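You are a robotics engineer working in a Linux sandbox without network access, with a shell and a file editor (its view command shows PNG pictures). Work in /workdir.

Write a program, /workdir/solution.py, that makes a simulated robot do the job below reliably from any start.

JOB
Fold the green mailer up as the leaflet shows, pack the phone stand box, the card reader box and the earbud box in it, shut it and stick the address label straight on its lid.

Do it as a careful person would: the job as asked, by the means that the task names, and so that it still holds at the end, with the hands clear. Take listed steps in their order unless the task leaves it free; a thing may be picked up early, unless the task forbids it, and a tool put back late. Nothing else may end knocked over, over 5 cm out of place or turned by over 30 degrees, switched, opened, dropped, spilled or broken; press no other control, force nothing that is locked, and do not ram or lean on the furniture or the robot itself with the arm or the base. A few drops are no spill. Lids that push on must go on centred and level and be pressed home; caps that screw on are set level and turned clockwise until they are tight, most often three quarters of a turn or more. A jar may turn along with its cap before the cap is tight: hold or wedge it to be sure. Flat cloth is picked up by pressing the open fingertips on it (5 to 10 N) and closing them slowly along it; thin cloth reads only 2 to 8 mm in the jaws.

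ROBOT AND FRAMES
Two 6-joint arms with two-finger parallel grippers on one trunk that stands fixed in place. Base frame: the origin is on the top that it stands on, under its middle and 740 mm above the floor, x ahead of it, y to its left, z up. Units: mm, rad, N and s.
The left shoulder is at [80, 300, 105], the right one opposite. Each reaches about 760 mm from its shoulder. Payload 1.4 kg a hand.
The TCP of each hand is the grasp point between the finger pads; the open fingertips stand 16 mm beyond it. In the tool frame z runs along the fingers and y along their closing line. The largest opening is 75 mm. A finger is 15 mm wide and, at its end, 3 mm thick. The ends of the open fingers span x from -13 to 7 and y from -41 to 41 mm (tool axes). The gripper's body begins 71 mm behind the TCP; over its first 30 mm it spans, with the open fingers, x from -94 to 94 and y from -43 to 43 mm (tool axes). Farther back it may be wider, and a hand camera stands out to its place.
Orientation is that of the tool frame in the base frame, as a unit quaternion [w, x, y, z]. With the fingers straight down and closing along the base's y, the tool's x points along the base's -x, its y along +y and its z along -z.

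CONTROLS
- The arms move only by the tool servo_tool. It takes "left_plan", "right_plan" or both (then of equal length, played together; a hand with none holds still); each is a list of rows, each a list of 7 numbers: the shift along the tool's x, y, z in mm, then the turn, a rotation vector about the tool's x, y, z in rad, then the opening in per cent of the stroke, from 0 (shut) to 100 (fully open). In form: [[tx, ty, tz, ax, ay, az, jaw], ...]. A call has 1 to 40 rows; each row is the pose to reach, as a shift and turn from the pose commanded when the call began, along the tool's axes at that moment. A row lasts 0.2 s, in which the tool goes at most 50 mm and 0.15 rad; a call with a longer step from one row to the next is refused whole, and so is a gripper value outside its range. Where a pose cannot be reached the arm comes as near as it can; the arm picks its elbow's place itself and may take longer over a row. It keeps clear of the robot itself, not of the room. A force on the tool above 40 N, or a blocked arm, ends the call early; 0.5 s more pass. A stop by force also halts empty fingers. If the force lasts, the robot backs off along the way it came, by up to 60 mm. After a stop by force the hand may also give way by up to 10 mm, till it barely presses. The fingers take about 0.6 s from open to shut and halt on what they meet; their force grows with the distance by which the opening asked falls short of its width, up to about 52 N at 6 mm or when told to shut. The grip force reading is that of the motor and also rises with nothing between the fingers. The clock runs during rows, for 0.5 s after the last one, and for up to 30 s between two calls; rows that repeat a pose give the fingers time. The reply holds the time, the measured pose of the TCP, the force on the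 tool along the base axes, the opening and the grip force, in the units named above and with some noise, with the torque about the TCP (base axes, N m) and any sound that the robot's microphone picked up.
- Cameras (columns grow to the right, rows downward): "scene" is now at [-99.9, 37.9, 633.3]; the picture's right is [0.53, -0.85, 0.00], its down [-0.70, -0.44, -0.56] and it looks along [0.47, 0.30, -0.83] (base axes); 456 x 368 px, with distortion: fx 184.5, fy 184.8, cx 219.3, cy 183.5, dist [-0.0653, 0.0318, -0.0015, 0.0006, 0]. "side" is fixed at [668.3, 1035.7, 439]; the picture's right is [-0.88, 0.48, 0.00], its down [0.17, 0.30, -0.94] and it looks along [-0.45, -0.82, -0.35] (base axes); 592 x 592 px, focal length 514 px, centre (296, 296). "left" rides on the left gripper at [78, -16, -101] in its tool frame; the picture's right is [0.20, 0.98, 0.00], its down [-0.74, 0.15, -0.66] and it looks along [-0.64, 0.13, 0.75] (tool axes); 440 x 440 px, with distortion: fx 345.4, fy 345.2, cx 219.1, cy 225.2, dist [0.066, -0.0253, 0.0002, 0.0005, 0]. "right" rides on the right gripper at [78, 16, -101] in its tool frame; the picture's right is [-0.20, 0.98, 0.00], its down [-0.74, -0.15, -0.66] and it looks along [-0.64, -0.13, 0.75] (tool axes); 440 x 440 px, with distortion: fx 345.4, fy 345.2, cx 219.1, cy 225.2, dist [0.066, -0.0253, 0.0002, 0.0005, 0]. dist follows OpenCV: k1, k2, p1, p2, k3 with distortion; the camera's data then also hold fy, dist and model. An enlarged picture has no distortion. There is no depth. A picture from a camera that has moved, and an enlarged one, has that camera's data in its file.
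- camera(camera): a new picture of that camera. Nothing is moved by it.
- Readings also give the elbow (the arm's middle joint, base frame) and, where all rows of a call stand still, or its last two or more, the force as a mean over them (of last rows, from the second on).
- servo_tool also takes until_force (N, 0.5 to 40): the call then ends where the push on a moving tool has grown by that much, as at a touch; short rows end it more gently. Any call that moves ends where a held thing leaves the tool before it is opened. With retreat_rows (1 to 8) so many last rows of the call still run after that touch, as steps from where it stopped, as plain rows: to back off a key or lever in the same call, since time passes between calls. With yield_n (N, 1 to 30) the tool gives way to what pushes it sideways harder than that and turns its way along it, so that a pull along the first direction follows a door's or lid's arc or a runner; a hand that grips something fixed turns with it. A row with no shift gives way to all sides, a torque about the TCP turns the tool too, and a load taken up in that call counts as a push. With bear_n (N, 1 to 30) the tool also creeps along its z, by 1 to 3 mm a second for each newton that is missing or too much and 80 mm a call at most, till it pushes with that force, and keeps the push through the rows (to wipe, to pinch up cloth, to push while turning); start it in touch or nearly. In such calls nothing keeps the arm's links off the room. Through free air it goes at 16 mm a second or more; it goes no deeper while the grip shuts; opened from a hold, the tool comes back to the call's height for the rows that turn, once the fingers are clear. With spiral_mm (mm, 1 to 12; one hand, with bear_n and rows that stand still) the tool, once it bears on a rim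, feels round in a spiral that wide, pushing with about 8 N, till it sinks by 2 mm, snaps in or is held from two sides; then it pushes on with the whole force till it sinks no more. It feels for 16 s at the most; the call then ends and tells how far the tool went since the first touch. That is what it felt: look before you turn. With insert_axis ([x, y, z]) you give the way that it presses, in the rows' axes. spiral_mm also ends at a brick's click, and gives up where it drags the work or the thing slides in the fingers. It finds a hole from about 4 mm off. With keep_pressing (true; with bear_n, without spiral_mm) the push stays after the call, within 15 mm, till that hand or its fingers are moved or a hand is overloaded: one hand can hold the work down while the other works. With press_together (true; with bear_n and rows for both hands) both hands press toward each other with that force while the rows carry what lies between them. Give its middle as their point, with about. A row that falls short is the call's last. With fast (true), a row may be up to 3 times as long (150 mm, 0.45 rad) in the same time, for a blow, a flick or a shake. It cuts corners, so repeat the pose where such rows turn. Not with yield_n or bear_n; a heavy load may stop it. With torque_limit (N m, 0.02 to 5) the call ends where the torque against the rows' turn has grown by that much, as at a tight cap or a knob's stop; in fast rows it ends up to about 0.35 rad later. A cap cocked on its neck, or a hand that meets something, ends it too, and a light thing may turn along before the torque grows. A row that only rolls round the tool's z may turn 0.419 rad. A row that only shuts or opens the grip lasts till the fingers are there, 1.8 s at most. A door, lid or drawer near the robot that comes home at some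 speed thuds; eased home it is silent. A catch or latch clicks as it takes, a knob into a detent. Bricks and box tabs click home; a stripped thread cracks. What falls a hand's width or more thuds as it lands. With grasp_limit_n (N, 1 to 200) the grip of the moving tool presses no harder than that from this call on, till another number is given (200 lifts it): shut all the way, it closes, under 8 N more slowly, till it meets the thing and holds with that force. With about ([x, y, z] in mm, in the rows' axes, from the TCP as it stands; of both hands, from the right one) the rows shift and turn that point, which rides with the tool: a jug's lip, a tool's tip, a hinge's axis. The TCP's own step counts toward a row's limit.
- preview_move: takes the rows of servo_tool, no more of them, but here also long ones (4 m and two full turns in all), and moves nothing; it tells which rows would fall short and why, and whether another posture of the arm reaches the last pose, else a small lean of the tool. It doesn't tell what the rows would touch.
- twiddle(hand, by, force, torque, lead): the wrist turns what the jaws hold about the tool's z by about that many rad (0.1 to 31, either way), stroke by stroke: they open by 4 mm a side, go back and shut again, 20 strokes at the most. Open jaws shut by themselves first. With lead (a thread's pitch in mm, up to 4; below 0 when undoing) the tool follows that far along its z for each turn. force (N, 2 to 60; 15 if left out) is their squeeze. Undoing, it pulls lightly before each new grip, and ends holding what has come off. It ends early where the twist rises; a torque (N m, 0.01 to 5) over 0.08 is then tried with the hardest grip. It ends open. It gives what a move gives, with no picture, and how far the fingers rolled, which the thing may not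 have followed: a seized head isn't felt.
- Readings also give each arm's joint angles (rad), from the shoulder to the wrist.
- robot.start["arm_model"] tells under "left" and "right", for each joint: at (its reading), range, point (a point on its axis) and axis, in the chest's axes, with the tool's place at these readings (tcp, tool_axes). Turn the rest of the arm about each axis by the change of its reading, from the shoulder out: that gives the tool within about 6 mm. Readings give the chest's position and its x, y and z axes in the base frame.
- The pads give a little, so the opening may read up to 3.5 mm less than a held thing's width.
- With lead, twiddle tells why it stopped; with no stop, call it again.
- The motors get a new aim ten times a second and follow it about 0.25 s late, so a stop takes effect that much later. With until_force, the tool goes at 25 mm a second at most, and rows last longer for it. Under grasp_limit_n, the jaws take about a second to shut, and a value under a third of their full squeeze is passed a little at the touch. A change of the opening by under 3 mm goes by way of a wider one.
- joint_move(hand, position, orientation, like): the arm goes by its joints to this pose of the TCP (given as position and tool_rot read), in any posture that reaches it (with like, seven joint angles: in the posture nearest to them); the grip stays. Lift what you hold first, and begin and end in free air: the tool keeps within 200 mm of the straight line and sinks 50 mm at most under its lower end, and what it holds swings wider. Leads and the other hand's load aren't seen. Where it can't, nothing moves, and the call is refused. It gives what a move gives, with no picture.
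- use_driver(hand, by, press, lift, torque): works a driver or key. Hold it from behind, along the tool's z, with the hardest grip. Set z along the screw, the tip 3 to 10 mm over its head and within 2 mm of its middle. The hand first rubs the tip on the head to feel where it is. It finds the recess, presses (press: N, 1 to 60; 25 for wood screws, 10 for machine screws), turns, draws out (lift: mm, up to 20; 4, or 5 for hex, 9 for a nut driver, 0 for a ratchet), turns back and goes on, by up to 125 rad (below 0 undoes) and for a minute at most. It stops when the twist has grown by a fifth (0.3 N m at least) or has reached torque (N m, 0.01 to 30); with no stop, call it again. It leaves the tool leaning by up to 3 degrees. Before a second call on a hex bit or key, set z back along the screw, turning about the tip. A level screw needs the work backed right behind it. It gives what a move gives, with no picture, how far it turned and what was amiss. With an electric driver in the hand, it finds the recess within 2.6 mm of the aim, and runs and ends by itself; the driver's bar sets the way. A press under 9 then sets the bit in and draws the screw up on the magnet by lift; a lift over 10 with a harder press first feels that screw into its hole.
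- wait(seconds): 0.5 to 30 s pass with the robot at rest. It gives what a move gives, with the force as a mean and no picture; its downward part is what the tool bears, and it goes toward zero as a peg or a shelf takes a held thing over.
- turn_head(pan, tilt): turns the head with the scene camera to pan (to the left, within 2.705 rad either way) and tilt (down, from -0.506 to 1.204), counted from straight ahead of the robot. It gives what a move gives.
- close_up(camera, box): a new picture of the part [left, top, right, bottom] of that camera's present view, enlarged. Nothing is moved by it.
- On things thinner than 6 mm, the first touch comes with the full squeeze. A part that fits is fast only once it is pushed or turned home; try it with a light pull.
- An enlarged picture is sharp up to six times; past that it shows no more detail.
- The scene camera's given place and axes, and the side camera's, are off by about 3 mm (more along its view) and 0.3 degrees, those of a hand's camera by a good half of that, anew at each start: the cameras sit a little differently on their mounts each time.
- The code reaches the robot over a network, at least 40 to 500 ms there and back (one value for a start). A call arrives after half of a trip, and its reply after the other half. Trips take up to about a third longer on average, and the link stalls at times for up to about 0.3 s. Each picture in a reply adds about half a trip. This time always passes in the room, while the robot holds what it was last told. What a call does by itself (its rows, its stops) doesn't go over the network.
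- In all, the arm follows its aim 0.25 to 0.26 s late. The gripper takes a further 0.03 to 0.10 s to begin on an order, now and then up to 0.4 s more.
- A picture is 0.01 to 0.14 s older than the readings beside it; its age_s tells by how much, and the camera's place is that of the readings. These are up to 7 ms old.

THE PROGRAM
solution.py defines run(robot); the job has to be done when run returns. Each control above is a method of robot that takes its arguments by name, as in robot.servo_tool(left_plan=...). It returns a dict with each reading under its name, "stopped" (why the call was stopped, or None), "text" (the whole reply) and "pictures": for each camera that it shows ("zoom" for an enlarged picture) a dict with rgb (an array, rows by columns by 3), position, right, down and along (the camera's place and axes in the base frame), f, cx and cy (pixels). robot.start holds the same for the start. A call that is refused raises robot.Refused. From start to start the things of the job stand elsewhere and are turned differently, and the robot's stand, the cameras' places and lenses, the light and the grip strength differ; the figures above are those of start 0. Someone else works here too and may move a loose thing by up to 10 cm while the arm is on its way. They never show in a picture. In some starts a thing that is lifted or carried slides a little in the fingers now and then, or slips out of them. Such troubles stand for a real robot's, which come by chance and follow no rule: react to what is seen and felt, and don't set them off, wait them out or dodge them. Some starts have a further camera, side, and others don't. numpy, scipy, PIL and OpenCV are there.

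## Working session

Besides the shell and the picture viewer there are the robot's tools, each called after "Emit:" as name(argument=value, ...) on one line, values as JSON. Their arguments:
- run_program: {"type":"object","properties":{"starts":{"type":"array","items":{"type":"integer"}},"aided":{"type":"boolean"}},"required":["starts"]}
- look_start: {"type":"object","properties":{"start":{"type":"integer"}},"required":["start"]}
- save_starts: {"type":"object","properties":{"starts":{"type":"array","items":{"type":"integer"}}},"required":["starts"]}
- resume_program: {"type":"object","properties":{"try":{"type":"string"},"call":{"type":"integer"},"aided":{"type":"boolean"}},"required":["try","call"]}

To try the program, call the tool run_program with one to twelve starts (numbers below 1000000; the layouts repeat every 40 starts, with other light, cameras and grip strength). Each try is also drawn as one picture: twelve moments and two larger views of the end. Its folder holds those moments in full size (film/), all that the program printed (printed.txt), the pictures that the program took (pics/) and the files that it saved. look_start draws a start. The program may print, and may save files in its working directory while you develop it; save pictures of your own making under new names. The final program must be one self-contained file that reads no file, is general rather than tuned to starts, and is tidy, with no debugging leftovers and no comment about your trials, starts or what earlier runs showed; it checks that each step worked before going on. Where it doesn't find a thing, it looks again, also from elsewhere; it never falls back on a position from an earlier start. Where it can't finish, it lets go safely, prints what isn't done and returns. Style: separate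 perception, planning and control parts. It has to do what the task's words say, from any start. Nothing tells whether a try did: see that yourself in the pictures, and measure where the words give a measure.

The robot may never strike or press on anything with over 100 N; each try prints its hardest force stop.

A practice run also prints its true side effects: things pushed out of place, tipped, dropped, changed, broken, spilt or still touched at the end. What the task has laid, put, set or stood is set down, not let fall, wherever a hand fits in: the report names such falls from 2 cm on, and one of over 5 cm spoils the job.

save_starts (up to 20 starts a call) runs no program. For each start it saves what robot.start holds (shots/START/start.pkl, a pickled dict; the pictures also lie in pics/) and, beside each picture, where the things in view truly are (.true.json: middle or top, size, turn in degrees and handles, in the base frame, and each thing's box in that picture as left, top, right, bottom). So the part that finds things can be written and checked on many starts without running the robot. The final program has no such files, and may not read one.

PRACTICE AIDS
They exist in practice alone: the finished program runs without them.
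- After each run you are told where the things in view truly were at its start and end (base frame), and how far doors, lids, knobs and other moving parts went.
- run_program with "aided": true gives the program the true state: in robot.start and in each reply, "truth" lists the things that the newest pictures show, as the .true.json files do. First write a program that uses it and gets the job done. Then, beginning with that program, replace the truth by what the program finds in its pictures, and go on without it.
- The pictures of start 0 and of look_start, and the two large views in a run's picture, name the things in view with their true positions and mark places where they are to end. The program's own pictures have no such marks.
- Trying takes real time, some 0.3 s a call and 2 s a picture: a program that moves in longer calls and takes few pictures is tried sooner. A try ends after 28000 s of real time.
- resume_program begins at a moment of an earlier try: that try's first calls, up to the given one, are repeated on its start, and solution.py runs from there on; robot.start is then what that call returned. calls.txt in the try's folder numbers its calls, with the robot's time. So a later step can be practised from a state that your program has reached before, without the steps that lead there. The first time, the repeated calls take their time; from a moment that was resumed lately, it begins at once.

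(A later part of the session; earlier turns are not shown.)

```bash
cd /workdir; cat dev/p5_moves.py
```

```text
# ----------------------------------------------------------------------------
# Planning, part 3: the folds as stations in the mailer's frame
# ----------------------------------------------------------------------------

SIDES = {"+": 1, "-": -1}
OVERFOLD = 151.0
PRESS = 25.0  # N with which the card is held on the table
BITE = 17.0  # how far from a free edge a panel is pushed
# Flaps that are first lifted by a pinch: their length, and the places along the crease where an edge can be had.
FLAPS = {"front": (65.0, (-75, -50, -25, 25, 50, 75)), "inner+": (65.5, (0,)), "inner-": (65.5, (0,))}


def rest_after(angle):
    """Where a crease comes to rest after it has been bent to an angle for a moment."""
    return 5 + max(angle - 17, 0) / 1.8


def outward(name):
    """The way from a flat panel's crease to its free edge."""
    return np.cross(EZ, PANELS[name].axis)


def bearing_of(v):
    return np.degrees(np.arctan2(v[1], v[0]))


def face(name, angles, flat):
    """Where a flat place on a panel's outer face lies at these angles, and the way into the card there."""
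    T = panel_poses(np.eye(4), angles)[name]
    return apply(T, (flat[0], flat[1], 0)), T[:3, 2]


def moved(poses, by):
    """The poses shifted by a vector, or each by its own."""
    poses = poses.copy()
    poses[:, :3, 3] += by
    return poses


def wall_at(angles, wall, angle):
    """The angles with a wall folded. Far over, the floor's corners bend its ears back."""
    back = -np.interp(angle, (118, 128, 149, 158), (0, 22, 45, 71))
    return {**angles, wall: angle, **{f"{wall} ear{tag}": min(back, angles.get(f"{wall} ear{tag}", 0)) for tag in SIDES}}


def side_at(angles, tag, outer, roll):
    """The angles with an outer wall raised and its inner wall rolled over by so much in all, which draws the other walls upright."""
    ears = {ear: max(angles.get(ear, 0), outer) for ear in ("front ear" + tag, "back ear" + tag)}
    inner, walls = min(0.75 * roll, 90), {"front": 90, "back": 90} if roll > 95 else {}
    return {**angles, **ears, **walls, "outer" + tag: outer, "top" + tag: roll - inner, "inner" + tag: inner}


def poke(name, angles, flat, short=0.0, axes_=ANY_AXES, by_edge=False, **more):
    """A station at which the shut fingertips push on a panel's outer face, or stand short of it.

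    By a free edge, fingers that would not get under the panel push on that edge with their flank."""
    point, push = face(name, angles, flat)
    poses, fits = touching(axes_, point, push), axes_[:, :, 2] @ push > (-0.5 if push[2] > 0.4 else -0.2)
    if by_edge:
        edge, tip = face(name, angles, flat + BITE * outward(name)[:2])[0], tip_corners(0, 0)
        along, hinge = unit(edge - point), unit(np.cross(edge - point, push))
        flank = tip + (np.vstack([finger_points(0, side)[1] for side in (1, -1)]) - tip) * np.clip(edge[2] - 4, 6, BITE) / 21
        ahead = np.einsum("nij,ni->nj", axes_, np.cross(axes_[:, :, 2], hinge))
        low, high = (corners[(ahead @ corners.T).argmax(1)] for corners in (tip, flank))
        ridge = np.einsum("nij,nj->ni", axes_, low - high)
        slope = np.degrees(np.arctan2(-ridge @ push, -ridge @ along))
        on_edge = poses_at(axes_, edge, high)
        on_edge[:, :3, 3] += np.outer((point - on_edge[:, :3] @ [1, 0, TIP - 8, 1]) @ hinge, hinge)
        poses = np.where((slope > 0)[:, None, None], on_edge, poses)
        fits = (slope < 80) & (slope > -130) & (np.abs(axes_[:, :, 2] @ hinge) < 0.8)
        more.setdefault("grip", (name,))
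        push = unit(push - along * max(push[2] - 0.3, 0) * 1.6)
    away = unit(push * [1, 1, 0]) if push[2] > 0 and by_edge else push
    return Station(moved(poses, -short * away), 0.0, angles, touch=(name,), push=None if short else push,
                   spot=(1, 0, TIP), bias=np.where(fits, 0.0, np.inf), **more)


def pinch(name, angles, along, most):
    """Lifts a flat flap: one fingertip presses the card down by the crease, the other takes the edge round."""
    panel, u, length = PANELS[name], outward(name), FLAPS[name][0]
    opening, inner = length + 9.5, panel.pivot * [1, 1, 0] + along * panel.axis - 4.5 * u
    lean, flip = grid(np.radians(np.arange(-24, 25, 8)), (1, -1))
    upright = np.array([rot(u * a) @ axes(-EZ, y=u * f) for a, f in zip(lean, flip)])
    flaps = (name, panel.parent, "outer+", "outer-")

    def at(roll, height, width, **more):
        turned = rot(panel.axis * np.radians(roll)) @ upright
        spots = np.c_[np.where(lean * flip > 0, -4, 6) * (lean != 0) + (lean == 0), -flip * width / 2, np.full(len(flip), TIP)]
        shape = {**angles, name: max(angles.get(name, 0), roll + 3)}
        return Station(poses_at(turned, inner + height * EZ, spots), width, shape, touch=("table", *flaps), grip=(name,), **more)

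    return [at(0, 60, opening, bias=12 * lean ** 2 + (55 - most) / 4, tag="above"), at(0, 14, opening, keep=True, tag="near"),
            at(-6, 8, opening, keep=True), at(0, CARD, opening, keep=True, tag="down", press=PRESS)] + \
        [at(roll, CARD, length + 4, keep=True, tag="lift", press=PRESS) for roll in np.linspace(0, most, 6)[1:]]


def by_wall(angles, states):
    """Takes the front wall between the fingers and leads the mailer through some states, each a tag, a place and angles."""
    along, lean, flip = grid(np.arange(-75, 76, 25), np.radians(np.arange(-48, 49, 12)), (1, -1))
    turned = np.array([rot(EX * a) @ axes(-EZ, y=EX * f) for a, f in zip(lean, flip)])
    poses = poses_at(turned, np.c_[np.full(len(lean), HALF_X), along, np.full(len(lean), 28)], (0, 0, TIP))
    held = Station(poses, CARD, {**angles, "front": 90}, grip=("front", "front ear+", "front ear-"))

    def astride(shape, **more):
        wide = np.clip(24 + 66 * np.cos(np.radians(shape["front"])), 30, FULL)
        at = moved(poses, (wide / 2 - 9 - 6 * (shape["front"] > 75)) * EX - 6 * (shape["front"] < 60) * EZ)
        return held.like(at, opening=wide, angles=shape, tag="astride", **more), held.like(moved(at, 55 * EZ), opening=wide, angles=shape, tag="above", **more)

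    stations = [*astride(angles)[::-1], held.like(poses, tag="grip")]
    stations[0].keep, stations[0].bias = False, 3 * lean ** 2 + np.abs(along) / 100
    for tag, place, shape in states:
        T = turn_about(PANELS["front"].pivot, PANELS["front"].axis * np.radians(shape["front"] - 90))
        stations.append(held.like(T @ poses, place=place, angles=shape, tag=tag, touch=("table",)))
    return stations + list(astride({**shape, "front": 90 if states[0][0] == "over" else max(angles["front"], 45)}, place=place))


def slide_by_wall(angles, start, goal):
    distance, turn = gap(start, goal)
    count = 1 + int(max(distance / 50, turn / 0.2))
    return by_wall(angles, [("slide", blend(start, goal, (i + 1) / count), {**angles, "front": 90}) for i in range(count)])


def bend_front(angles, place, most):
    states = [("over", place, wall_at(angles, "front", a)) for a in np.linspace(90, most, 5)[1:]]
    return by_wall(angles, states + [("upright", place, {**angles, "front": 90, "front ear+": -18, "front ear-": -18})])


def crease_back(angles, place, most):
    """Tips the floor up round the back crease, and sets it down again with the back wall at the angle it has kept."""
    def tipped(tag, angle, back):
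        T = place @ turn_about(PANELS["back"].pivot, -PANELS["back"].axis * np.radians(angle))
        return tag, T, {**angles, "back": back, "front": 90 - min(angle / 4, 12)}

    rest = rest_after(most)
    return by_wall(angles, [tipped("up", a, a) for a in np.linspace(0, most, 7)[1:]] + [tipped("down", a, rest) for a in np.linspace(rest, 0, 4)])


def curl_side(angles, tag):
    """Pushes a lifted inner wall over till it takes the outer wall up with it."""
    name, s = "inner" + tag, SIDES[tag]
    first = angles.get("outer" + tag, 0), angles.get("top" + tag, 0) + angles.get(name, 0)
    stations = drawn_back(poke(name, angles, (0, s * (240 - BITE)), short=12, by_edge=True, grip=(), tag="near"), 40)
    for outer, roll, y in ((0, 0, 240 - BITE), (2, 36, 240 - BITE), (6, 50, 221), (15, 55, 214), (37, 44, 210), (60, 38, 208), (80, 35, 208)):
        shape = side_at(angles, tag, max(outer, first[0]), max(roll, first[1]))
        stations.append(poke(name, shape, (0, s * y), by_edge=y > 215))
    return stations


def drawn_back(station, by):
    """A station and, before it, the same tool poses drawn back along the fingers."""
    first = station.like(moved(station.poses, -by * station.poses[:, :3, 2]), bias=station.bias, keep=False, tag="above")
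    return [first, station.like(station.poses, tag=station.tag)]


def fold_back(angles, along, reach):
    """Folds the creased back wall far over by pushing on the lid just beyond its crease; the lid leads a little."""
    contact, first, name = (-reach, along), angles["back"], "lid" if reach > 128 else "back"
    stations = drawn_back(poke(name, angles, contact, short=8, tag="near"), 50)
    for a in np.linspace(first, OVERFOLD, 2 + int((OVERFOLD - first) / 12)):
        lead = min(0.22 * min(a - first, 9 + 0.46 * a), 2.1 * (OVERFOLD - a))
        stations.append(poke(name, {**wall_at(angles, "back", a), "lid": lead * (name == "lid")}, contact))
    return stations


def fold_ear(angles, name, goal=138.0):
    """Pushes an ear round, low down, where the push hardly bends its wall."""
    flat, first = (78 * (1 if "front" in name else -1), 147 * SIDES[name[-1]]), angles.get(name, 0)
    stations = [poke(name, angles, flat, short=14, tag="near")]
    return stations + [poke(name, {**angles, name: a}, flat) for a in np.linspace(first, goal, 2 + int((goal - first) / 22))]


def fold_wing(angles, name, goal):
    """Pushes a wing round; the lid gives a little to the push."""
    flat, first = (-180, 134 * SIDES[name[-1]]), angles.get(name, 0)
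    stations = [poke(name, angles, flat, short=16, tag="near"), poke(name, angles, flat)]
    for a in np.linspace(first, goal, 2 + int((goal - first) / 22))[1:]:
        stations.append(poke(name, {**angles, name: a, "lid": angles.get("lid", 0) + 7 * np.cos(np.radians(a))}, flat))
    return stations


def bend_tuck(angles, s, most):
    """Takes the tuck flap by one side and bends it."""
    lean, flip = grid(np.radians(np.arange(-40, 41, 10)), (1, -1))
    grips = poses_at(np.array([rot(EZ * a) @ axes(-s * EY, y=EZ * f) for a, f in zip(lean, flip)]), np.array([-277, s * 69, CARD / 2]), (1, 0, TIP))
    first, rest = angles.get("tuck", 0), rest_after(most)

    def at(tuck, opening=CARD, out=0, **more):
        shape = {**angles, "tuck": tuck}
        return Station(panel_poses(np.eye(4), shape)["tuck"] @ moved(grips, s * out * EY), opening, shape, grip=("tuck", "lid"), keep=True, **more)

    stations = [at(first, 44, 50, tag="above", bias=2 * lean ** 2), at(first, 44, tag="astride"), at(first, tag="grip")]
    stations[0].keep = False
    stations += [at(a, tag="bend") for a in (*np.linspace(first, most, 5)[1:], (most + rest) / 2, rest)]
    return stations + [at(rest, 26, tag="astride"), at(rest, 26, 44, tag="above")]


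def tuck_in(angles, side):
    """One fingertip bends the tuck flap in. The other comes to bear on the lid, and takes it down once the flap is in the box."""
    lean, y = grid(np.radians(np.arange(-48, 49, 8)), (-40, -20, 0, 20, 40))
    first = angles.get("lid", 0), angles.get("tuck", 0)

    def at(lid, tuck, slope=None, opening=None, short=0.0, by="tuck", **more):
        shape = {**angles, "lid": lid, "tuck": tuck}
        (point, push), (rear, down) = face("tuck", shape, (-287, 0)), face("lid", shape, (-210, 0))
        across = unit(point - rear) if slope is None else rot(EY * np.radians(slope)) @ EX
        opening = np.linalg.norm(point - rear) if opening is None else opening
        turned = np.array([rot(across * a) @ axes(np.cross(EY, across), y=side * across) for a in lean])
        finger, point, push = (side, point, push) if by == "tuck" else (-side, rear, down)
        poses = moved(touching(turned, point - short * push, push, opening, finger), np.outer(y, EY))
        return Station(poses, opening, shape, touch=("tuck", "lid"), grip=("tuck", "lid") if tuck > 80 else (),
                       spot=tip_corners(opening, finger).mean(0), keep=True, **more)

    stations = [at(*first, -10, 74, short=18, bias=3 * lean ** 2 + np.abs(y) / 40, tag="near")]
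    stations[0].keep = False
    stations += [at(max(lid, first[0]), max(tuck, first[1]), -10, opening, tag="bend") for lid, tuck, opening in (
        (*first, 74), (5, 72, 72), (12, 88, 66), (20, 104, 56))]
    stations += [at(max(lid, first[0]), tuck, tag="bend") for lid, tuck in ((28, 116), (42, 119), (54, 121), (63, 121), (71, 121))]
    stations += [at(73, 108, 22, 58, by="lid", tag="free"), at(76, 103, 6, 70, by="lid", tag="free"), at(83, 97, 4, 70, by="lid", tag="free")]
    return stations + [at(90, 90, 4, 70, by="lid", tag="shut"), at(90, 90, 4, 70, short=45, by="lid", tag="off")]


LABEL_BEND = (0, 15.3, 0)  # the label's overhang bends about this line along its x


def carry_label(angles, source, targets, corner):
    """Takes the label by a corner of its overhang, peels it off and lays it at one of some poses, all in the mailer's frame.

    The fingers lie in the plane of the overhang, bent up. The far edge droops and sticks first, so they come down in an arc round that."""
    bearing, flip, up, lay, target = grid(np.arange(-80, 81, 10), (90, -90), np.radians((0, 12, 24, 36, 48, 58)), np.radians((12, 24, 36)), np.arange(len(targets)))
    grips, targets = poses_at(tool_axes(bearing - 90, 0, flip), np.array([34 * corner, 35, 0]), (1, 0, TIP)), np.array(targets)[target]
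    taken, laid = (T @ np.array([turn_about(LABEL_BEND, EX * a) for a in turns]) @ grips for T, turns in ((source, up), (targets, lay)))
    under = moved(taken, np.outer(np.sin(up), 4 * source[:3, 1] - 19.7 * EZ) + EZ)
    length, back = LABEL_BEND[1] + LABEL.size[1] / 2, -laid[:, :3, 2]
    bias = (bearing / 70) ** 2 + (up - 0.35) ** 2 + 2 * lay + target * 0.1

    def lowered(height):
        return moved(laid, (height + 1) * EZ - (length - np.sqrt(length ** 2 - np.clip(height - 10, 0, 45) ** 2)) * targets[:, :3, 1])

    stations = [Station(moved(under, 28 * source[:3, 1] + 5 * EZ), 32.0, angles, bias=bias, tag="above")]
    stations += [Station(poses, opening, angles, grip=("label", "lid"), keep=True, tag=tag) for poses, opening, tag in (
        (under, 32.0, "under"), (taken, 0.0, "take"), (moved(taken, 40 * EZ), 0.0, "peel"), (moved(taken, 90 * EZ), 0.0, "peel"),
        *((lowered(height), 0.0, "lay") for height in (90, 55, 45, 35, 20, 0)),
        (moved(laid, 5 * EZ), 10.0, "open"), (moved(laid, 5 * EZ + 28 * back), 10.0, "off"), (moved(laid, 25 * EZ + 50 * back), 10.0, "off"))]
    stations[5].swing = np.inf
    return stations


def roll_side(angles, tag, side):
    """One fingertip rolls the inner wall over and down while the other comes to back the outer wall."""
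    name, s = "inner" + tag, SIDES[tag]
    lean, x = grid(np.radians(np.arange(-36, 37, 6)), (-10, 0, 10, 20))
    walls = (name, "top" + tag, "outer" + tag, "front ear" + tag, "back ear" + tag)
    first = angles.get("outer" + tag, 0), angles.get("top" + tag, 0) + angles.get(name, 0)

    def at(outer, roll, tilt, short=0.0, **more):
        shape = side_at(angles, tag, outer, roll)
        tilt = np.radians(tilt)
        across = s * np.cos(tilt) * EY - np.sin(tilt) * EZ
        point, push = face(name, shape, (0, s * np.interp(roll, (60, 150), (224, 213))))
        back, back_push = face("outer" + tag, shape, (0, s * 150))
        opening = min(FULL, (back - point) @ back_push / (across @ back_push) + np.interp(roll, (60, 125, 180), (14, 3, 0)))
        turned = np.array([rot(across * s * a) @ axes(np.cross(across, s * EX), y=-side * across) for a in lean])
        corners = finger_points(opening, side)[0]
        poses = touching(turned, point - short * push, push, opening, side)
        return Station(moved(poses, np.outer(x, EX)), opening, shape, touch=walls, grip=walls if roll > 115 else (),
                       push=None if short else push, spot=corners.mean(0), **more)

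    start = np.clip(112 - sum(first), 30, 60)
    stations = [at(*first, start, short=16, bias=2 * lean ** 2 + np.abs(x) / 20, tag="near")]
    for share, outer, roll in ((0, *first), (0.3, 72, 32), (0.6, 88, 52), (0.8, 90, 76), (1, 90, 100)):
        stations.append(at(max(outer, first[0]), max(roll, first[1]), start + (26 - start) * share, keep=True))
    stations += [at(90, roll, tilt, keep=True) for roll, tilt in ((118, 20), (135, 14), (150, 8), (165, 3))]
    stations.append(at(90, 180, 0, keep=True, tag="squeeze"))
    last = stations[-1]
    return stations + [last.like(last.poses, opening=26.0, tag="open"), last.like(moved(last.poses, 24 * EZ + 12 * EX), opening=26.0, tag="off")]


def transfer(angles, size, source, targets, rise):
    """Takes a box across its width from one pose to one of some others, over which it comes down by a shift, all in the mailer's frame."""
    turn, lean, target = grid(np.arange(4) if size[0] < 60 else (0, 2), np.radians(np.arange(-45, 46, 9)), np.arange(len(targets)))
    grips = poses_at(np.array([rot(EZ * t * np.pi / 2) @ rot(EY * a) @ axes(-EZ, y=EY) for t, a in zip(turn, lean)]),
                     np.outer(4 + 6 * np.abs(lean), EZ), (1, 0, TIP))
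    taken, put = source @ grips, np.array(targets)[target] @ grips
    wide, snug = min(size[1] + 22, FULL), size[1] + 9
    return [Station(moved(taken, 45 * EZ), wide, angles, bias=5 * lean ** 2 + target * 0.02, tag="above")] + [
        Station(poses, opening, angles, touch=("table",), grip=("pile",), keep=True, tag=tag) for poses, opening, tag in (
            (taken, wide, "take"), (moved(taken, 40 * EZ), size[1], "lifted"), (moved(put, rise), size[1], "over"),
            (moved(put, 14 * EZ), size[1], "near"), (put, snug, "put"), (moved(put, rise), snug, "off"))]


HOLD_AXES = all_axes((90, 77, 64, 51, 40))[::2]


def hold_down(room, places, during, under="floor"):
    """Presses a panel down with the shut fingers at one of some places, the first being liked best, during another hand's stations."""
    places = [xy for xy in places if room.inland(apply(room.place, (*xy, 0))) > 8]
    if not places:
        return None
    height = face("lid", during[-1].angles, (-190, 0))[0][2] if under == "lid" else CARD + room.filled
    poses = np.vstack([touching(HOLD_AXES, np.array([x, y, height]), -EZ) for x, y in places])
    bias = 3 * (1 + poses[:, 2, 2]) + np.repeat(np.arange(len(places)), len(HOLD_AXES)) * 0.5
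    picked = sorted({0, *np.linspace(len(during) // 2, len(during) - 1, 4).astype(int)})
    stations = []
    for each in (during[i] for i in picked[::-1]):
        T = panel_poses(np.eye(4), each.angles)["back" if under == "back" else "floor"]
        stations.append(Station(T @ poses, 0.0, each.angles, touch=(under, "outer+", "outer-", "table"),
                                bias=0.0 if stations else bias, keep=bool(stations), tag="down", press=PRESS))
        stations[-1].place = each.place
    return stations + [stations[-1].like(moved(poses, 14 * EZ), tag="near")]


def places(*each, sides=(1,)):
    return [flat_pose(x, y * side, np.radians(yaw) * side) for x, y, yaw in each for side in sides]


# Places for the mailer at which the arms' joints allow a move; some come with their mirror images.
BOTH = (1, -1)
FLAT_PLACES = places((355, 20, -20), (345, 35, -25), (320, 20, -20), (355, 80, -20), sides=BOTH) + places((310, 0, 0))
BACK_PLACES = places((365, -80, -20), (345, -110, -25), (335, -60, -80), (320, -80, -90), (365, -90, 0), sides=BOTH)
EAR_PLACES = places((310, 0, 0), (335, 0, 0)) + places((320, 20, -20), sides=BOTH)
SIDE_PLACES = {tag: places((280, 0, 140), (300, -50, 137), (300, 70, 152), (260, -40, 135), sides=[-s]) for tag, s in SIDES.items()}
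WING_PLACES = {tag: places((300, 0, 0), (300, 70, 0), (290, 90, 180), (280, -95, 150), (290, 60, -30), sides=[-s]) for tag, s in SIDES.items()}
PACK_PLACES = places((280, 0, -140), (290, 50, -100), (300, 90, -50), sides=BOTH)
LID_PLACES = places((290, -90, -150), (325, -80, -130), (345, 80, -30), (290, -110, 0), sides=BOTH)


class Plan:
    """Which hand works along which stations, and where the other holds the mailer."""

    def __init__(self, cost, hand, stations, holder=None):
        self.cost, self.hand, self.stations, self.holder = cost, hand, stations, holder


def other(hand):
    return HANDS[1 - HANDS.index(hand)]


def side_of(room, hand):
    """On which side of the mailer a hand works when the arms do not cross."""
    return np.sign(room.kins[hand].side * room.place[1, 1])


def plan_move(room, variants, holds=None):
    """The best of some variants of a move, each a list of stations, with either hand; None if there is none.

    holds(stations) gives the stations of the hand that keeps the mailer still meanwhile."""
    found = []
    for hand in HANDS:
        for stations in variants(side_of(room, hand)):
            cost = room.chain(hand, stations)
            if np.isfinite(cost):
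                found.append(Plan(cost, hand, stations))
    best = None
    for plan in sorted(found, key=lambda p: p.cost)[:5]:
        if best is not None and plan.cost > best.cost - 0.5:
            break
        if holds is not None:
            plan.holder = holds(plan.stations, side_of(room, plan.hand))
            plan.cost += 0.5 * room.chain(other(plan.hand), plan.holder, [room.sweep(plan.hand, plan.stations)]) if plan.holder else np.inf
        if plan.cost < (np.inf if best is None else best.cost):
            best = plan
    return best


def work_side(stations):
    """On which side of the mailer's middle line a move ends."""
    return 1 if apply(stations[-1].pose, (0, 0, TIP))[1] > 0 else -1


def plan_pinch(room, angles, name):
    for most in (55, 46, 38, 30):
        plan = plan_move(room, lambda side: [pinch(name, angles, along, most) for along in FLAPS[name][1]])
        if plan:
            return plan
    return None


def plan_fold_back(room, angles):
    """The lid sweeps over the floor, so the other hand holds the flat side wall next to the push."""
    def holds(stations, side):
        return hold_down(room, [(x, -side * y) for y in (120, 140, 160) for x in (10, 30, -15)], stations)
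    return plan_move(room, lambda side: [fold_back(angles, -side * along, reach) for along in (78, 45) for reach in (115, 146)], holds)


def plan_bend_front(room, angles):
    for most in (153, 149, 145):
        plan = plan_move(room, lambda side: [bend_front(angles, room.place, most)])
        if plan:
            return plan
    return None


def plan_crease_back(room, angles):
    def holds(stations, side):
        s = -work_side(stations)
        return hold_down(room, [(x, y * s) for x in (-82, -90) for y in (50, 80)], [each for each in stations if each.tag in ("grip", "up")], "back")

    if min(room.card_clearance(room.place, {**angles, "back": a}) for a in (4, 10, 20, 35, 55)) < 2:
        return None
    for most in (104, 96, 88):
        plan = plan_move(room, lambda side: [crease_back(angles, room.place, most)], holds)
        if plan:
            return plan
    return None


def plan_ear(room, angles, name):
    s = SIDES[name[-1]]
    return plan_move(room, lambda side: [fold_ear(angles, name)],
                     lambda stations, side: hold_down(room, [(0, 0), (0, -30 * s), (20, -30 * s), (0, -60 * s), (20, -60 * s)], stations))


def plan_side(room, angles, tag, variants):
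    """The other hand holds the floor, or the far side wall while that lies flat."""
    s = SIDES[tag]
    far = angles.get("outer" + ("-" if tag == "+" else "+"), 0)
    places = [(x, -y * s) for y in (20, 45, 70) for x in (0, 25)] + [(x, -125 * s) for x in (0, 25) if far < 10]
    return plan_move(room, variants, lambda stations, side: hold_down(room, places, stations))


def plan_curl(room, angles, tag):
    return plan_side(room, angles, tag, lambda side: [curl_side(angles, tag)])


def plan_roll(room, angles, tag):
    return plan_side(room, angles, tag, lambda side: [roll_side(angles, tag, finger) for finger in (1, -1)])


def plan_wing(room, angles, name, goal=160.0):
    s = SIDES[name[-1]]
    return plan_move(room, lambda side: [fold_wing(angles, name, goal)],
                     lambda stations, side: hold_down(room, [(x, -y * s) for y in (20, 50) for x in (20, 0, 35)], stations))


def plan_bend_tuck(room, angles):
    """The other hand holds the mailer down by the pile in it."""
    return plan_move(room, lambda side: [bend_tuck(angles, s, 106) for s in (1, -1)],
                     lambda stations, side: hold_down(room, [PILE[:2, 3]], stations, "pile"))


def plan_tuck_in(room, angles):
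    return plan_move(room, lambda side: [tuck_in(angles, finger) for finger in (1, -1)])


LABEL_SPOT = (-1.0, 17.0)  # where the leaflet has the label's middle


def plan_label(room, angles, place, corner=1):
    """Plans to take the label from its place. The other hand holds it down while the first comes free."""
    height = face("lid", angles, (-190, 0))[0][2]
    targets = [flat_pose(*LABEL_SPOT, yaw, height) for yaw in (-np.pi / 2, np.pi / 2)]

    def holds(stations, side):
        off = np.sign(apply(stations[-4].pose, (0, 0, TIP))[:2] - LABEL_SPOT)
        return hold_down(room, [LABEL_SPOT - off * xy for xy in ((0, 0), (0, 33), (30, 0), (30, 33))], stations[-4:], "lid")
    return plan_move(room, lambda side: [carry_label(angles, inv(room.place) @ place @ shift(LABEL.foot * EZ), targets, corner)], holds)


def plan_slide(room, angles, goal):
    """Plans to move the mailer as far towards a place as one grip allows."""
    least = min(room.card_clearance(room.place, angles), 2)
    for share in (1, 0.75, 0.5, 0.3):
        end = blend(room.place, goal, share)
        if all(room.card_clearance(blend(room.place, end, t), angles) >= least for t in np.linspace(0.1, 1, 10)):
            plan = plan_move(room, lambda side: [slide_by_wall(angles, room.place, end)])
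            if plan:
                return plan
    return None


def plan_transfer(room, angles, name, targets, rise=40 * EZ):
    """Plans to put a box down at one of some poses in the base frame."""
    box, back = room.things[name], inv(room.place)

    def variants(side):
        stations = transfer(angles, box.size, back @ box.pose, [back @ T for T in targets], rise)
        stations[3].swing = np.inf
        return [stations]
    return plan_move(room.without(name), variants)


def plan_pack(room, angles, name):
    return plan_transfer(room, angles, name, [room.place @ PILE @ flat_pose(0, 0, yaw, room.filled) for yaw in (0, np.pi)], 12 * EX + (78 - room.filled) * EZ)


def lookouts(room, angles, hand, mount, aims, distances, rng, balls=(), count=400):
    """True joint angles, well clear of everything, at which a hand's camera looks down at one of some points."""
    turned = ANY_AXES[rng.integers(len(ANY_AXES), size=5 * count)]
    sight = unit(mount[:3, :3] @ [0, -0.25, 1])
    turned = turned[(turned @ sight)[:, 2] < -0.6][:count]
    spots = mount[:3, 3] + rng.uniform(*distances, (len(turned), 1)) * sight
    T = poses_at(turned, np.asarray(aims)[rng.integers(len(aims), size=len(turned))], spots)
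    kin = room.kins[hand]
    q = kin.solve(T)[0]
    q = q[(kin.slack(T) > 0.1) & (np.abs(q[:, 4] - np.pi / 2) < 1.1) & (T[:, 2, 3] > 110)]
    if not len(q):
        return q
    centres = arm_balls(kin, q, FULL)
    return q[np.minimum(clearance(centres, room.solids(angles)), robot_clearance(kin, centres, balls)) >= FAR - 1]


def blank_points(place, angles):
    return np.vstack([apply(T, np.c_[PANELS[name].outline, np.zeros(len(PANELS[name].outline))]) for name, T in panel_poses(place, angles).items()])


def distance_to_blank(xy, places):
    """How far some points lie from the flat blank at the nearest of some places."""
    points = np.c_[xy, np.zeros(len(xy))]
    return np.min([((apply(inv(place), points)[:, :2] @ FAN) - extents).max(1) for place in places for extents in CardShape.extents.values()], 0)


def parking(room, ground, name, places):
    """Poses on bare table where a box is out of the way of a blank at some places."""
    box, xy = room.things[name], np.column_stack(grid(np.arange(75, 700, 25), np.arange(-750, 751, 25)))
    away = distance_to_blank(xy, places) - box.radius
    free = np.min([np.linalg.norm(xy - thing.middle[:2], axis=1) - thing.radius for thing in room.things.values() if thing is not box], 0, initial=1e3)
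    reach = np.min([np.abs(np.linalg.norm(xy - kin.base[:2], axis=1) - 300) for kin in room.kins.values()], 0)
    cost = np.linalg.norm(xy - box.middle[:2], axis=1) / 400 + 4 * np.exp(-away / 35) + (reach / 130) ** 4
    cost[(ground.room_at(xy) < box.radius + 5) | (free < box.radius + 25) | (away < 20)] = np.inf
    return [flat_pose(*xy[i], yaw) for i in np.argsort(cost)[:30:3] if np.isfinite(cost[i]) for yaw in np.arange(4) * np.pi / 4]
```

```bash
cd /workdir; cat dev/p4_plan.py
```

```text
# ----------------------------------------------------------------------------
# Planning, part 1: what is in the way. Things are prisms, the robot is balls.
# ----------------------------------------------------------------------------

FAR = 25.0  # clearances are not told apart beyond this
PILE = flat_pose(7, 0, np.pi / 2, CARD)  # where the boxes are piled in the mailer


class Solid:
    """A convex outline drawn out along the z of a pose."""

    def __init__(self, T, outline, low, high):
        self.pose, self.outline, self.low, self.high = T, np.asarray(outline, float), low, high
        self.back = inv(T).astype(np.float32)
        self.normals = (FAN.T @ self.back[:2, :3]).astype(np.float32)
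        self.extents = ((self.outline - self.back[:2, 3]) @ FAN).max(0).astype(np.float32)[:, None]
        self.middle = apply(T, [*self.outline.mean(0), (low + high) / 2])
        self.radius = np.hypot(np.linalg.norm(self.outline - self.outline.mean(0), axis=1).max(), (high - low) / 2)

    @property
    def corners(self):
        return apply(self.pose, [(*xy, z) for xy in self.outline for z in (self.low, self.high)])

    def clearance(self, centres, radii):
        """Which balls come near, and how near."""
        rise = np.abs(centres @ self.back[2, :3] + (self.back[2, 3] - (self.low + self.high) / 2)) - (self.high - self.low) / 2
        near = np.flatnonzero(rise - radii < FAR)
        rise = rise[near]
        aside = (self.normals @ centres[near].T - self.extents).max(0)
        return near, np.where((rise > 0) & (aside > 0), np.hypot(rise, aside), np.maximum(rise, aside)) - radii[near]


def rectangle(length, width):
    return np.array([(1, 1), (-1, 1), (-1, -1), (1, -1)]) * [length / 2, width / 2]


class Box(Solid):
    """A box of a length, width and height that stands on the plane of its pose."""

    def __init__(self, T, size):
        super().__init__(T, rectangle(*size[:2]), 0, size[2])
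        self.size = size


def card_solids(place, angles):
    return {name: Solid(T, PANELS[name].outline, 0, CARD) for name, T in panel_poses(place, angles).items()}


def card_balls(place, angles):
    """Rows of centre and radius that cover the mailer roughly."""
    solids = card_solids(place, angles).values()
    return np.array([(*(solid.middle + (corner - solid.middle) * t), 22) for solid in solids for corner in solid.corners[::2] for t in (0.3, 0.65, 1)])


def hand_balls():
    """Rows of x, y, z in the tool frame with the jaws shut, radius, and the side of the finger that carries the ball."""
    balls = []
    for side in (1, -1):
        corners = finger_points(0, side).reshape(len(FINGER), 4, 3)
        for z in (TIP, 8, 0, -8, -16, -24, -33, -42, -51):
            section = np.array([[np.interp(-z, -FINGER[:, 0], corners[:, i, k]) for k in range(3)] for i in range(4)])
            points = section if z > -10 else [*section, section[[0, 2]].mean(0), section[[1, 3]].mean(0)]
            balls += [(*p, 0, side) for p in points]
        balls += [(x, side * 13, -58, 14, side) for x in (-82, -57, -31, -5)]
    balls += [(x, y, -68, 14, 0) for x in (-85, -57, -31, -5) for y in (-31, 0, 31)]
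    balls += [(-44, 0, z, 34, 0) for z in (-100, -130, -160)] + [(-82, 0, -88, 22, 0)]
    return np.array(balls, float)


HAND = hand_balls()
ARM_RADII = np.array([20, 7, 7, 7, 7, 35, 35, 32, 36, 34, 34, 34, 34, 38, 46, 38, 38, 38, 40])
TIP_RANGE = np.r_[TIP - HAND[:, 2], np.full(len(ARM_RADII), 120.0)]
# Balls are blown up the more, the farther they are from the fingertips, for the doubt in their place.
RADII = (np.r_[HAND[:, 3], ARM_RADII] + np.clip(TIP_RANGE / 25, 0, 4)).astype(np.float32)
IS_TIP = TIP_RANGE < 10
IS_FINGER = np.r_[HAND[:, 4] != 0, np.zeros(len(ARM_RADII), bool)] & (TIP_RANGE < 62)
COARSE = np.flatnonzero((RADII > 6) | (TIP_RANGE == 0) | (TIP_RANGE == 24) | (TIP_RANGE == 49))
POLE = np.array([(0, 0, 20, 48), (0, 0, 65, 38)] + [(-155 * t, 0, 100 + 430 * t, 24) for t in np.linspace(0, 1, 16)]
                + [(-160, 0, 570, 25), (-150, 0, 630, 75)], float)


def arm_balls(kin, q, opening):
    """Centres of the balls of hand and arm, for true joint angles."""
    T, places, turns = kin.chain(q)
    local = HAND[:, :3] + np.outer(HAND[:, 4], EY) * opening / 2
    camera = np.array([84, -17 * kin.side, -108])
    local = np.vstack([local, camera, np.linspace((56, -13 * kin.side, -109), (2, -5 * kin.side, -110), 4)])
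    hand = local @ np.swapaxes(T[..., :3, :3], -1, -2) + T[..., None, :3, 3]
    shoulder, elbow, wrist, centre = (places[..., i, :] for i in range(1, 5))
    under = -kin.side * turns[..., 4, :]
    fore = (wrist - elbow) / np.hypot(kin.FORE, kin.CRANK)
    crank = elbow + 58 * np.cross(fore, turns[..., 2, :]) + 25 * fore
    links = [centre - 55 * under, centre - 85 * under, (wrist + centre) / 2 - 35 * under, wrist]
    links += [wrist + (crank - wrist) * t for t in (0.2, 0.4, 0.6, 0.8, 1.0)] + [elbow]
    links += [elbow + (shoulder - elbow) * t for t in (0.25, 0.5, 0.75, 1.0)]
    return np.concatenate([hand, np.stack(links, -2)], -2).astype(np.float32)


def coarse(centres):
    """Rows of centre and radius that stand for an arm, in one pose or many, as an obstacle."""
    centres = centres[..., COARSE, :]
    return np.c_[centres.reshape(-1, 3), np.broadcast_to(np.maximum(RADII[COARSE], 10), centres.shape[:-1]).ravel()]


def distance_to_balls(points, balls):
    """How far each point lies from the nearest of some balls."""
    power = np.c_[-2 * balls[:, :3], (balls[:, :3] ** 2).sum(1) - (balls[:, 3] + 20) ** 2].T
    parts = np.array_split(np.c_[points, np.ones(len(points), np.float32)], 1 + len(points) * len(balls) // 200000)
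    nearest = balls[np.concatenate([(part @ power).argmin(1) for part in parts])]
    return np.linalg.norm(points - nearest[:, :3], axis=1) - nearest[:, 3]


def thinned(balls):
    """The same balls without those that nearly coincide with others."""
    return balls[np.unique(np.round(balls / [7, 7, 7, 2]), axis=0, return_index=True)[1]]


def clearance(centres, solids, touch=(), grip=()):
    """The least clearance of each of some arm poses from the table and some solids.

    The fingertips may touch what is named in `touch`, the whole fingers what is named in `grip`."""
    count = len(centres)
    flat, radii = centres.reshape(-1, 3), np.tile(RADII, count)
    least = np.minimum(flat[:, 2] - radii, FAR)
    if "table" in touch:
        least[np.tile(IS_TIP, count)] = FAR
    low, high = centres.min(0).min(0) - 60, centres.max(0).max(0) + 60
    for name, solid in solids.items():
        if np.linalg.norm(np.clip(solid.middle, low, high) - solid.middle) < solid.radius:
            near, free = solid.clearance(flat, radii)
            if name in touch or name in grip:
                free[(IS_FINGER if name in grip else IS_TIP)[near % len(RADII)]] = FAR
            least[near] = np.minimum(least[near], free)
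    return least.reshape(count, -1).min(1)


def ball_clearance(centres, balls):
    """The least clearance of each of some arm poses from some lists of balls."""
    free = distance_to_balls(centres[:, COARSE].reshape(-1, 3), np.vstack(balls).astype(np.float32))
    return (free.reshape(len(centres), -1) - np.maximum(RADII[COARSE], 10)).min(1)


def load_clearance(T, load, solids, balls=()):
    """The least clearance of some points of the tool frame, in each of some tool poses."""
    points = (load @ np.swapaxes(T[:, :3, :3], 1, 2) + T[:, None, :3, 3]).reshape(-1, 3).astype(np.float32)
    balls = np.vstack([POLE, *balls])
    least = np.minimum(points[:, 2], (np.linalg.norm(points[:, None] - balls[:, :3], axis=2) - balls[:, 3]).min(1))
    for solid in solids.values():
        near, free = solid.clearance(points, np.zeros(len(points)))
        least[near] = np.minimum(least[near], free)
    return np.minimum(least.reshape(len(T), -1).min(1), FAR)


def robot_clearance(kin, centres, balls=()):
    """How far each arm pose keeps from the pole and some balls, and its hand from its own foot plate and upper arm."""
    mine = COARSE[COARSE < len(HAND) + 7]
    plate = np.float32([(kin.base[0] + 5, kin.base[1] + y, 20) for y in np.linspace(-130, 130, 7)])
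    column = np.concatenate([centres[:, -4:], np.broadcast_to(plate, (len(centres), *plate.shape))], 1)
    distance = np.linalg.norm(centres[:, mine, None] - column[:, None], axis=-1) - np.float32([48, 48, 48, 68] + [50] * len(plate))
    return np.minimum((distance.min(2) - RADII[mine]).min(1), ball_clearance(centres, [POLE, *balls]))


# ----------------------------------------------------------------------------
# Planning, part 2: choosing tool poses and ways through free air
# ----------------------------------------------------------------------------

def tool_axes(bearing, dip, roll=0.0):
    """Tool axes for fingers that point along a bearing and dip under the level, all in degrees.

    With no roll the camera is uppermost and the jaws close levelly; at 90 they close in the upright plane."""
    a, b, c = (np.radians(v)[..., None] for v in np.broadcast_arrays(*map(np.float64, (bearing, dip, roll))))
    ahead = np.cos(a) * EX + np.sin(a) * EY
    z, up = np.cos(b) * ahead - np.sin(b) * EZ, np.sin(b) * ahead + np.cos(b) * EZ
    x = np.cos(c) * up + np.sin(c) * np.cross(z, up)
    return np.stack([x, np.cross(z, x), z], -1).reshape(-1, 3, 3)


def grid(*values):
    return [v.ravel() for v in np.meshgrid(*values, indexing="ij")]


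def all_axes(dips):
    """Tool axes spread evenly over all bearings and rolls."""
    bearings = [np.linspace(0, 360, max(1, int(26 * np.cos(np.radians(dip)))), endpoint=False) for dip in dips]
    return np.vstack([tool_axes(*grid(b, dip, np.arange(0, 360, 18))) for b, dip in zip(bearings, dips)])


ANY_AXES = all_axes((90, 77, 64, 51, 38, 25, 12))


def poses_at(axes_, point, spot):
    """The tool poses with these axes that put a spot of the tool at a point."""
    T = np.zeros((len(axes_), 4, 4))
    T[:, :3, :3], T[:, 3, 3] = axes_, 1
    T[:, :3, 3] = point - (axes_ @ np.asarray(spot, float)[..., None])[..., 0]
    return T


def tip_corners(opening, side):
    """Corners of one fingertip, or with side 0 of both."""
    return np.vstack([finger_points(opening, s)[0] for s in ((side,) if side else (1, -1))])


def touching(axes_, point, push, opening=0.0, side=0):
    """The tool poses in which a fingertip, pushing along a direction, just meets a face at a point."""
    corners = tip_corners(opening, side)
    lead = ((push @ axes_) @ (corners - corners.mean(0)).T).max(1)
    return poses_at(axes_, point - lead[:, None] * push, corners.mean(0))


class Station:
    """One stop of a move: the tool poses to choose from, in the mailer's frame, and what holds there."""

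    def __init__(self, poses, opening, angles, touch=(), grip=(), push=None, spot=(0, 0, TIP), bias=0.0, tag=None, keep=False, press=0.0):
        self.poses, self.opening, self.angles = poses, opening, angles
        self.touch, self.grip, self.push, self.spot, self.tag = touch, grip, push, np.array(spot, float), tag
        self.bias = np.broadcast_to(bias, len(poses))
        self.keep = keep  # the choice made at the station before holds here too
        self.place = None  # where the mailer lies by then, if it is moved
        self.press = press  # how hard the fingertips are pressed down
        self.swing = 1.2  # how far a joint may turn on the way here
        self.pose = None

    def like(self, poses, **changes):
        other = Station(poses, self.opening, self.angles, self.touch, self.grip, None, self.spot, keep=True)
        other.__dict__.update(changes)
        return other


class Room:
    """The arms' models, the mailer's place and the other things, as a plan sees them."""

    def __init__(self, kins, place, things):
        self.kins, self.place, self.things = kins, place, things
        self.table, self.fixtures = np.float32(rectangle(2000, 2000)), {}
        self.filled = 0.0  # how high the boxes are piled in the mailer
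        self.caution = 0.0  # how much more room the arms leave the robot

    def solids(self, angles, place=None):
        place = self.place if place is None else place
        pile = {"pile": Box(place @ PILE, (100, 55, self.filled))} if self.filled else {}
        return {**self.fixtures, **self.things, **pile, **card_solids(place, angles)}

    def at(self, place):
        """The same room with the mailer lying elsewhere."""
        room = copy.copy(self)
        room.place = place
        return room

    def without(self, *names):
        room = copy.copy(self)
        room.things = {name: thing for name, thing in self.things.items() if name not in names}
        return room

    def inland(self, point):
        """How far a point lies within the table's edge."""
        return cv2.pointPolygonTest(self.table, (float(point[0]), float(point[1])), True)

    def card_clearance(self, place, angles):
        """How far the mailer keeps from tipping off the table and from the other things, and its raised parts from the robot."""
        fixed = np.vstack([POLE, [(*kin.base[:2], z, r) for kin in self.kins.values() for z, r in ((45, 50), (105, 68))]])
        loose = [np.linspace(thing.corners, np.roll(thing.corners, 2, 0), 5).reshape(-1, 3) for thing in self.things.values()]
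        loose = np.vstack([np.zeros((0, 3)), *loose, *[np.maximum(points * [1, 1, 0.5], points * [1, 1, 0]) for points in loose]])
        points = blank_points(place, angles)
        least = min(self.inland(apply(place, (-20, 0, 0))) - 40, FAR, *(
            solid.clearance(points, np.zeros(len(points)))[1].min(initial=FAR) for solid in self.fixtures.values()))
        for solid in card_solids(place, angles).values():
            balls = np.vstack([np.c_[loose, np.zeros(len(loose))], fixed[:len(fixed) * (solid.corners[:, 2].max() > 12)]])
            least = solid.clearance(balls[:, :3], balls[:, 3])[1].min(initial=least)
        return least

    def place_at(self, station):
        return self.place if station.place is None else station.place

    def rate(self, hand, station, which, balls=()):
        """The cost of some of a station's poses, endless where they cannot be taken, and their joint angles."""
        kin, T = self.kins[hand], self.place_at(station) @ station.poses[which]
        q, slack = kin.solve(T)[0], kin.slack(T)
        cost = np.full(len(T), np.inf)
        ok = np.flatnonzero((slack > 0.04) & (np.abs(q[:, 4] - np.pi / 2) < 1.35) & np.isfinite(station.bias[which]))
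        if len(ok):
            centres = arm_balls(kin, q[ok], station.opening)
            free = clearance(centres, self.solids(station.angles, station.place), station.touch, station.grip)
            ok, centres, free = ok[free > 0], centres[free > 0], free[free > 0]
        if len(ok):
            if station.press:
                centres = arm_balls(kin, q[ok] + kin.yielding(q[ok], -station.press * EZ, station.spot), station.opening)
            apart = robot_clearance(kin, centres, balls) - self.caution
            cost[ok] = np.where(apart > 0, 3 * np.exp(-free / 5) + 3 * np.exp(-np.abs(apart) / 9), np.inf)
            cost[ok] += 2 * np.exp(-slack[ok] / 0.08) + station.bias[which][ok]
        return cost, q

    def chain(self, hand, stations, balls=(), turn=0.42):
        """Picks one pose at each station so that the tool turns little between them. Returns the cost."""
        trail, which, total, q = [], None, None, None
        for before, station in zip([None] + stations, stations):
            if before is None:
                which, origin = np.arange(len(station.poses)), None
                total, q = self.rate(hand, station, which, balls)
            elif station.keep:
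                cost, q_now = self.rate(hand, station, which, balls)
                origin, total, q = np.arange(len(which)), total + np.where(np.abs(q_now - q).max(1) < station.swing, cost, np.inf), q_now
            else:
                a, b = before.poses[which, :3, :3].reshape(-1, 9), station.poses[:, :3, :3].reshape(-1, 9)
                apart = np.sqrt(np.maximum(3 - a @ b.T, 0))
                which = np.flatnonzero(apart.min(0) < turn)
                cost, q_now = self.rate(hand, station, which, balls)
                which, cost, q_now = (v[np.isfinite(cost)] for v in (which, cost, q_now))
                apart = apart[:, which]
                jump = np.abs(q[:, None, 3:] - q_now[None, :, 3:]).max(2)
                ways = np.where((apart < turn) & (jump < 0.8), total[:, None] + 6 * apart ** 2 + 2 * jump ** 2, np.inf)
                origin, total, q = ways.argmin(0), ways.min(0) + cost, q_now
            best = np.argsort(total)[:250]
            best = best[np.isfinite(total[best])]
            if not len(best):
                self.stuck, self.trail = len(trail), trail
                return np.inf
            which, total, q = which[best], total[best], q[best]
            trail.append((which, None if origin is None else origin[best]))
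        at = 0
        for station, (which, origin) in zip(stations[::-1], trail[::-1]):
            station.pose = station.poses[which[at]]
            at = None if origin is None else origin[at]
        return total[0] / len(stations)

    def sweep(self, hand, stations):
        """The balls that an arm passes through at its chosen poses."""
        kin = self.kins[hand]
        return thinned(np.vstack([coarse(arm_balls(kin, kin.solve(self.place_at(s) @ s.pose)[0], s.opening)) for s in stations]))


def route(kin, start, goal, openings, solids, balls, rng, caution, load=None):
    """True joint angles and jaw openings to pass through from start to goal in free air, or None.

    A tree of free ways grows from either end till the two meet. The load is points of what the hand carries, in the tool frame."""
    swings, ends = np.array([450, 450, 400, 300, 220, 130]), np.array([start, goal])

    def free(q, opening):
        centres = arm_balls(kin, q, opening)
        least = np.minimum(clearance(centres, solids), robot_clearance(kin, centres, balls) - 6 - caution)
        return least if load is None else np.minimum(least, load_clearance(kin.forward(q), load, solids, balls))

    def advance(a, b, jaws):
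        """The free part of the straight way between two postures, and whether that is all of it."""
        q = np.linspace(a, b, 2 + int(np.abs(a - b) @ swings / 22))
        wanted = np.minimum((at_ends - 1.5 + np.abs(q[:, None] - ends) @ swings / 30).min(1), 13)
        for first in range(0, len(q), 20):
            part = slice(first, first + 20)
            blocked = np.any([free(q[part], jaw) < wanted[part] for jaw in set(jaws)], 0)
            if blocked.any():
                return q[:first + blocked.argmax()], False
        return q, True

    def aim(end, count):
        """A posture to grow towards: at first one that is drawn back or raised, later any."""
        q = trees[end][rng.integers(len(trees[end])) * (count > 5)][0]
        if count < 6 or rng.random() < 0.4:
            T = kin.forward(q)
            way = (60 * EZ - 30 * T[:3, 2], -70 * T[:3, 2], 150 * EZ)[count // 2] if count < 6 else rng.normal(40 * EZ, 70)
            q = kin.solve(shift(way) @ T)[0]
        else:
            q = q + (ends[1 - end] - q) * rng.random() + rng.normal((0, -0.25, 0, 0, 0, 0), (0.5, 0.4, 0.5, 0.6, 0.6, 0.7))
        return np.clip(q, np.maximum(kin.low + 0.06, [-9, -9, -9, -9, 0.22, -9]), np.minimum(kin.high - 0.06, [9, 9, 9, 9, 2.92, 9]))

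    def nearest(tree, q):
        return tree[np.argmin([np.linalg.norm((node[0] - q) * swings) for node in tree])]

    def branch(node):
        return [node] + branch(node[2]) if node else []

    at_ends = np.array([free(ends[[end]], openings[end])[0] for end in (0, 1)])
    trees = [[(ends[end], openings[end], None)] for end in (0, 1)]
    way = [trees[0][0], trees[1][0]] if advance(start, goal, openings)[1] else None
    for count in range(700 * (way is None)):
        end = count % 2
        target = aim(end, count)
        parent = nearest(trees[end], target)
        q, whole = advance(parent[0], target, [openings[end]])
        if whole or len(q) > 4:
            trees[end].append((q[-1 if whole else -2], openings[end], parent))
            pair = [trees[end][-1], nearest(trees[1 - end], trees[end][-1][0])]
            q, whole = advance(pair[1][0], pair[0][0], openings)
            if whole:
                way = branch(pair[end])[::-1] + branch(pair[1 - end])
                break
            if len(q) > 4:
                trees[1 - end].append((q[-2], openings[1 - end], pair[1]))
    stops, at = [], 0
    while way and at < len(way) - 1:
        at = next(i for i in range(len(way) - 1, at, -1) if i == at + 1 or advance(way[at][0], way[i][0], (way[at][1], way[i][1]))[1])
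        stops.append(way[at][:2])
    return stops or None
```

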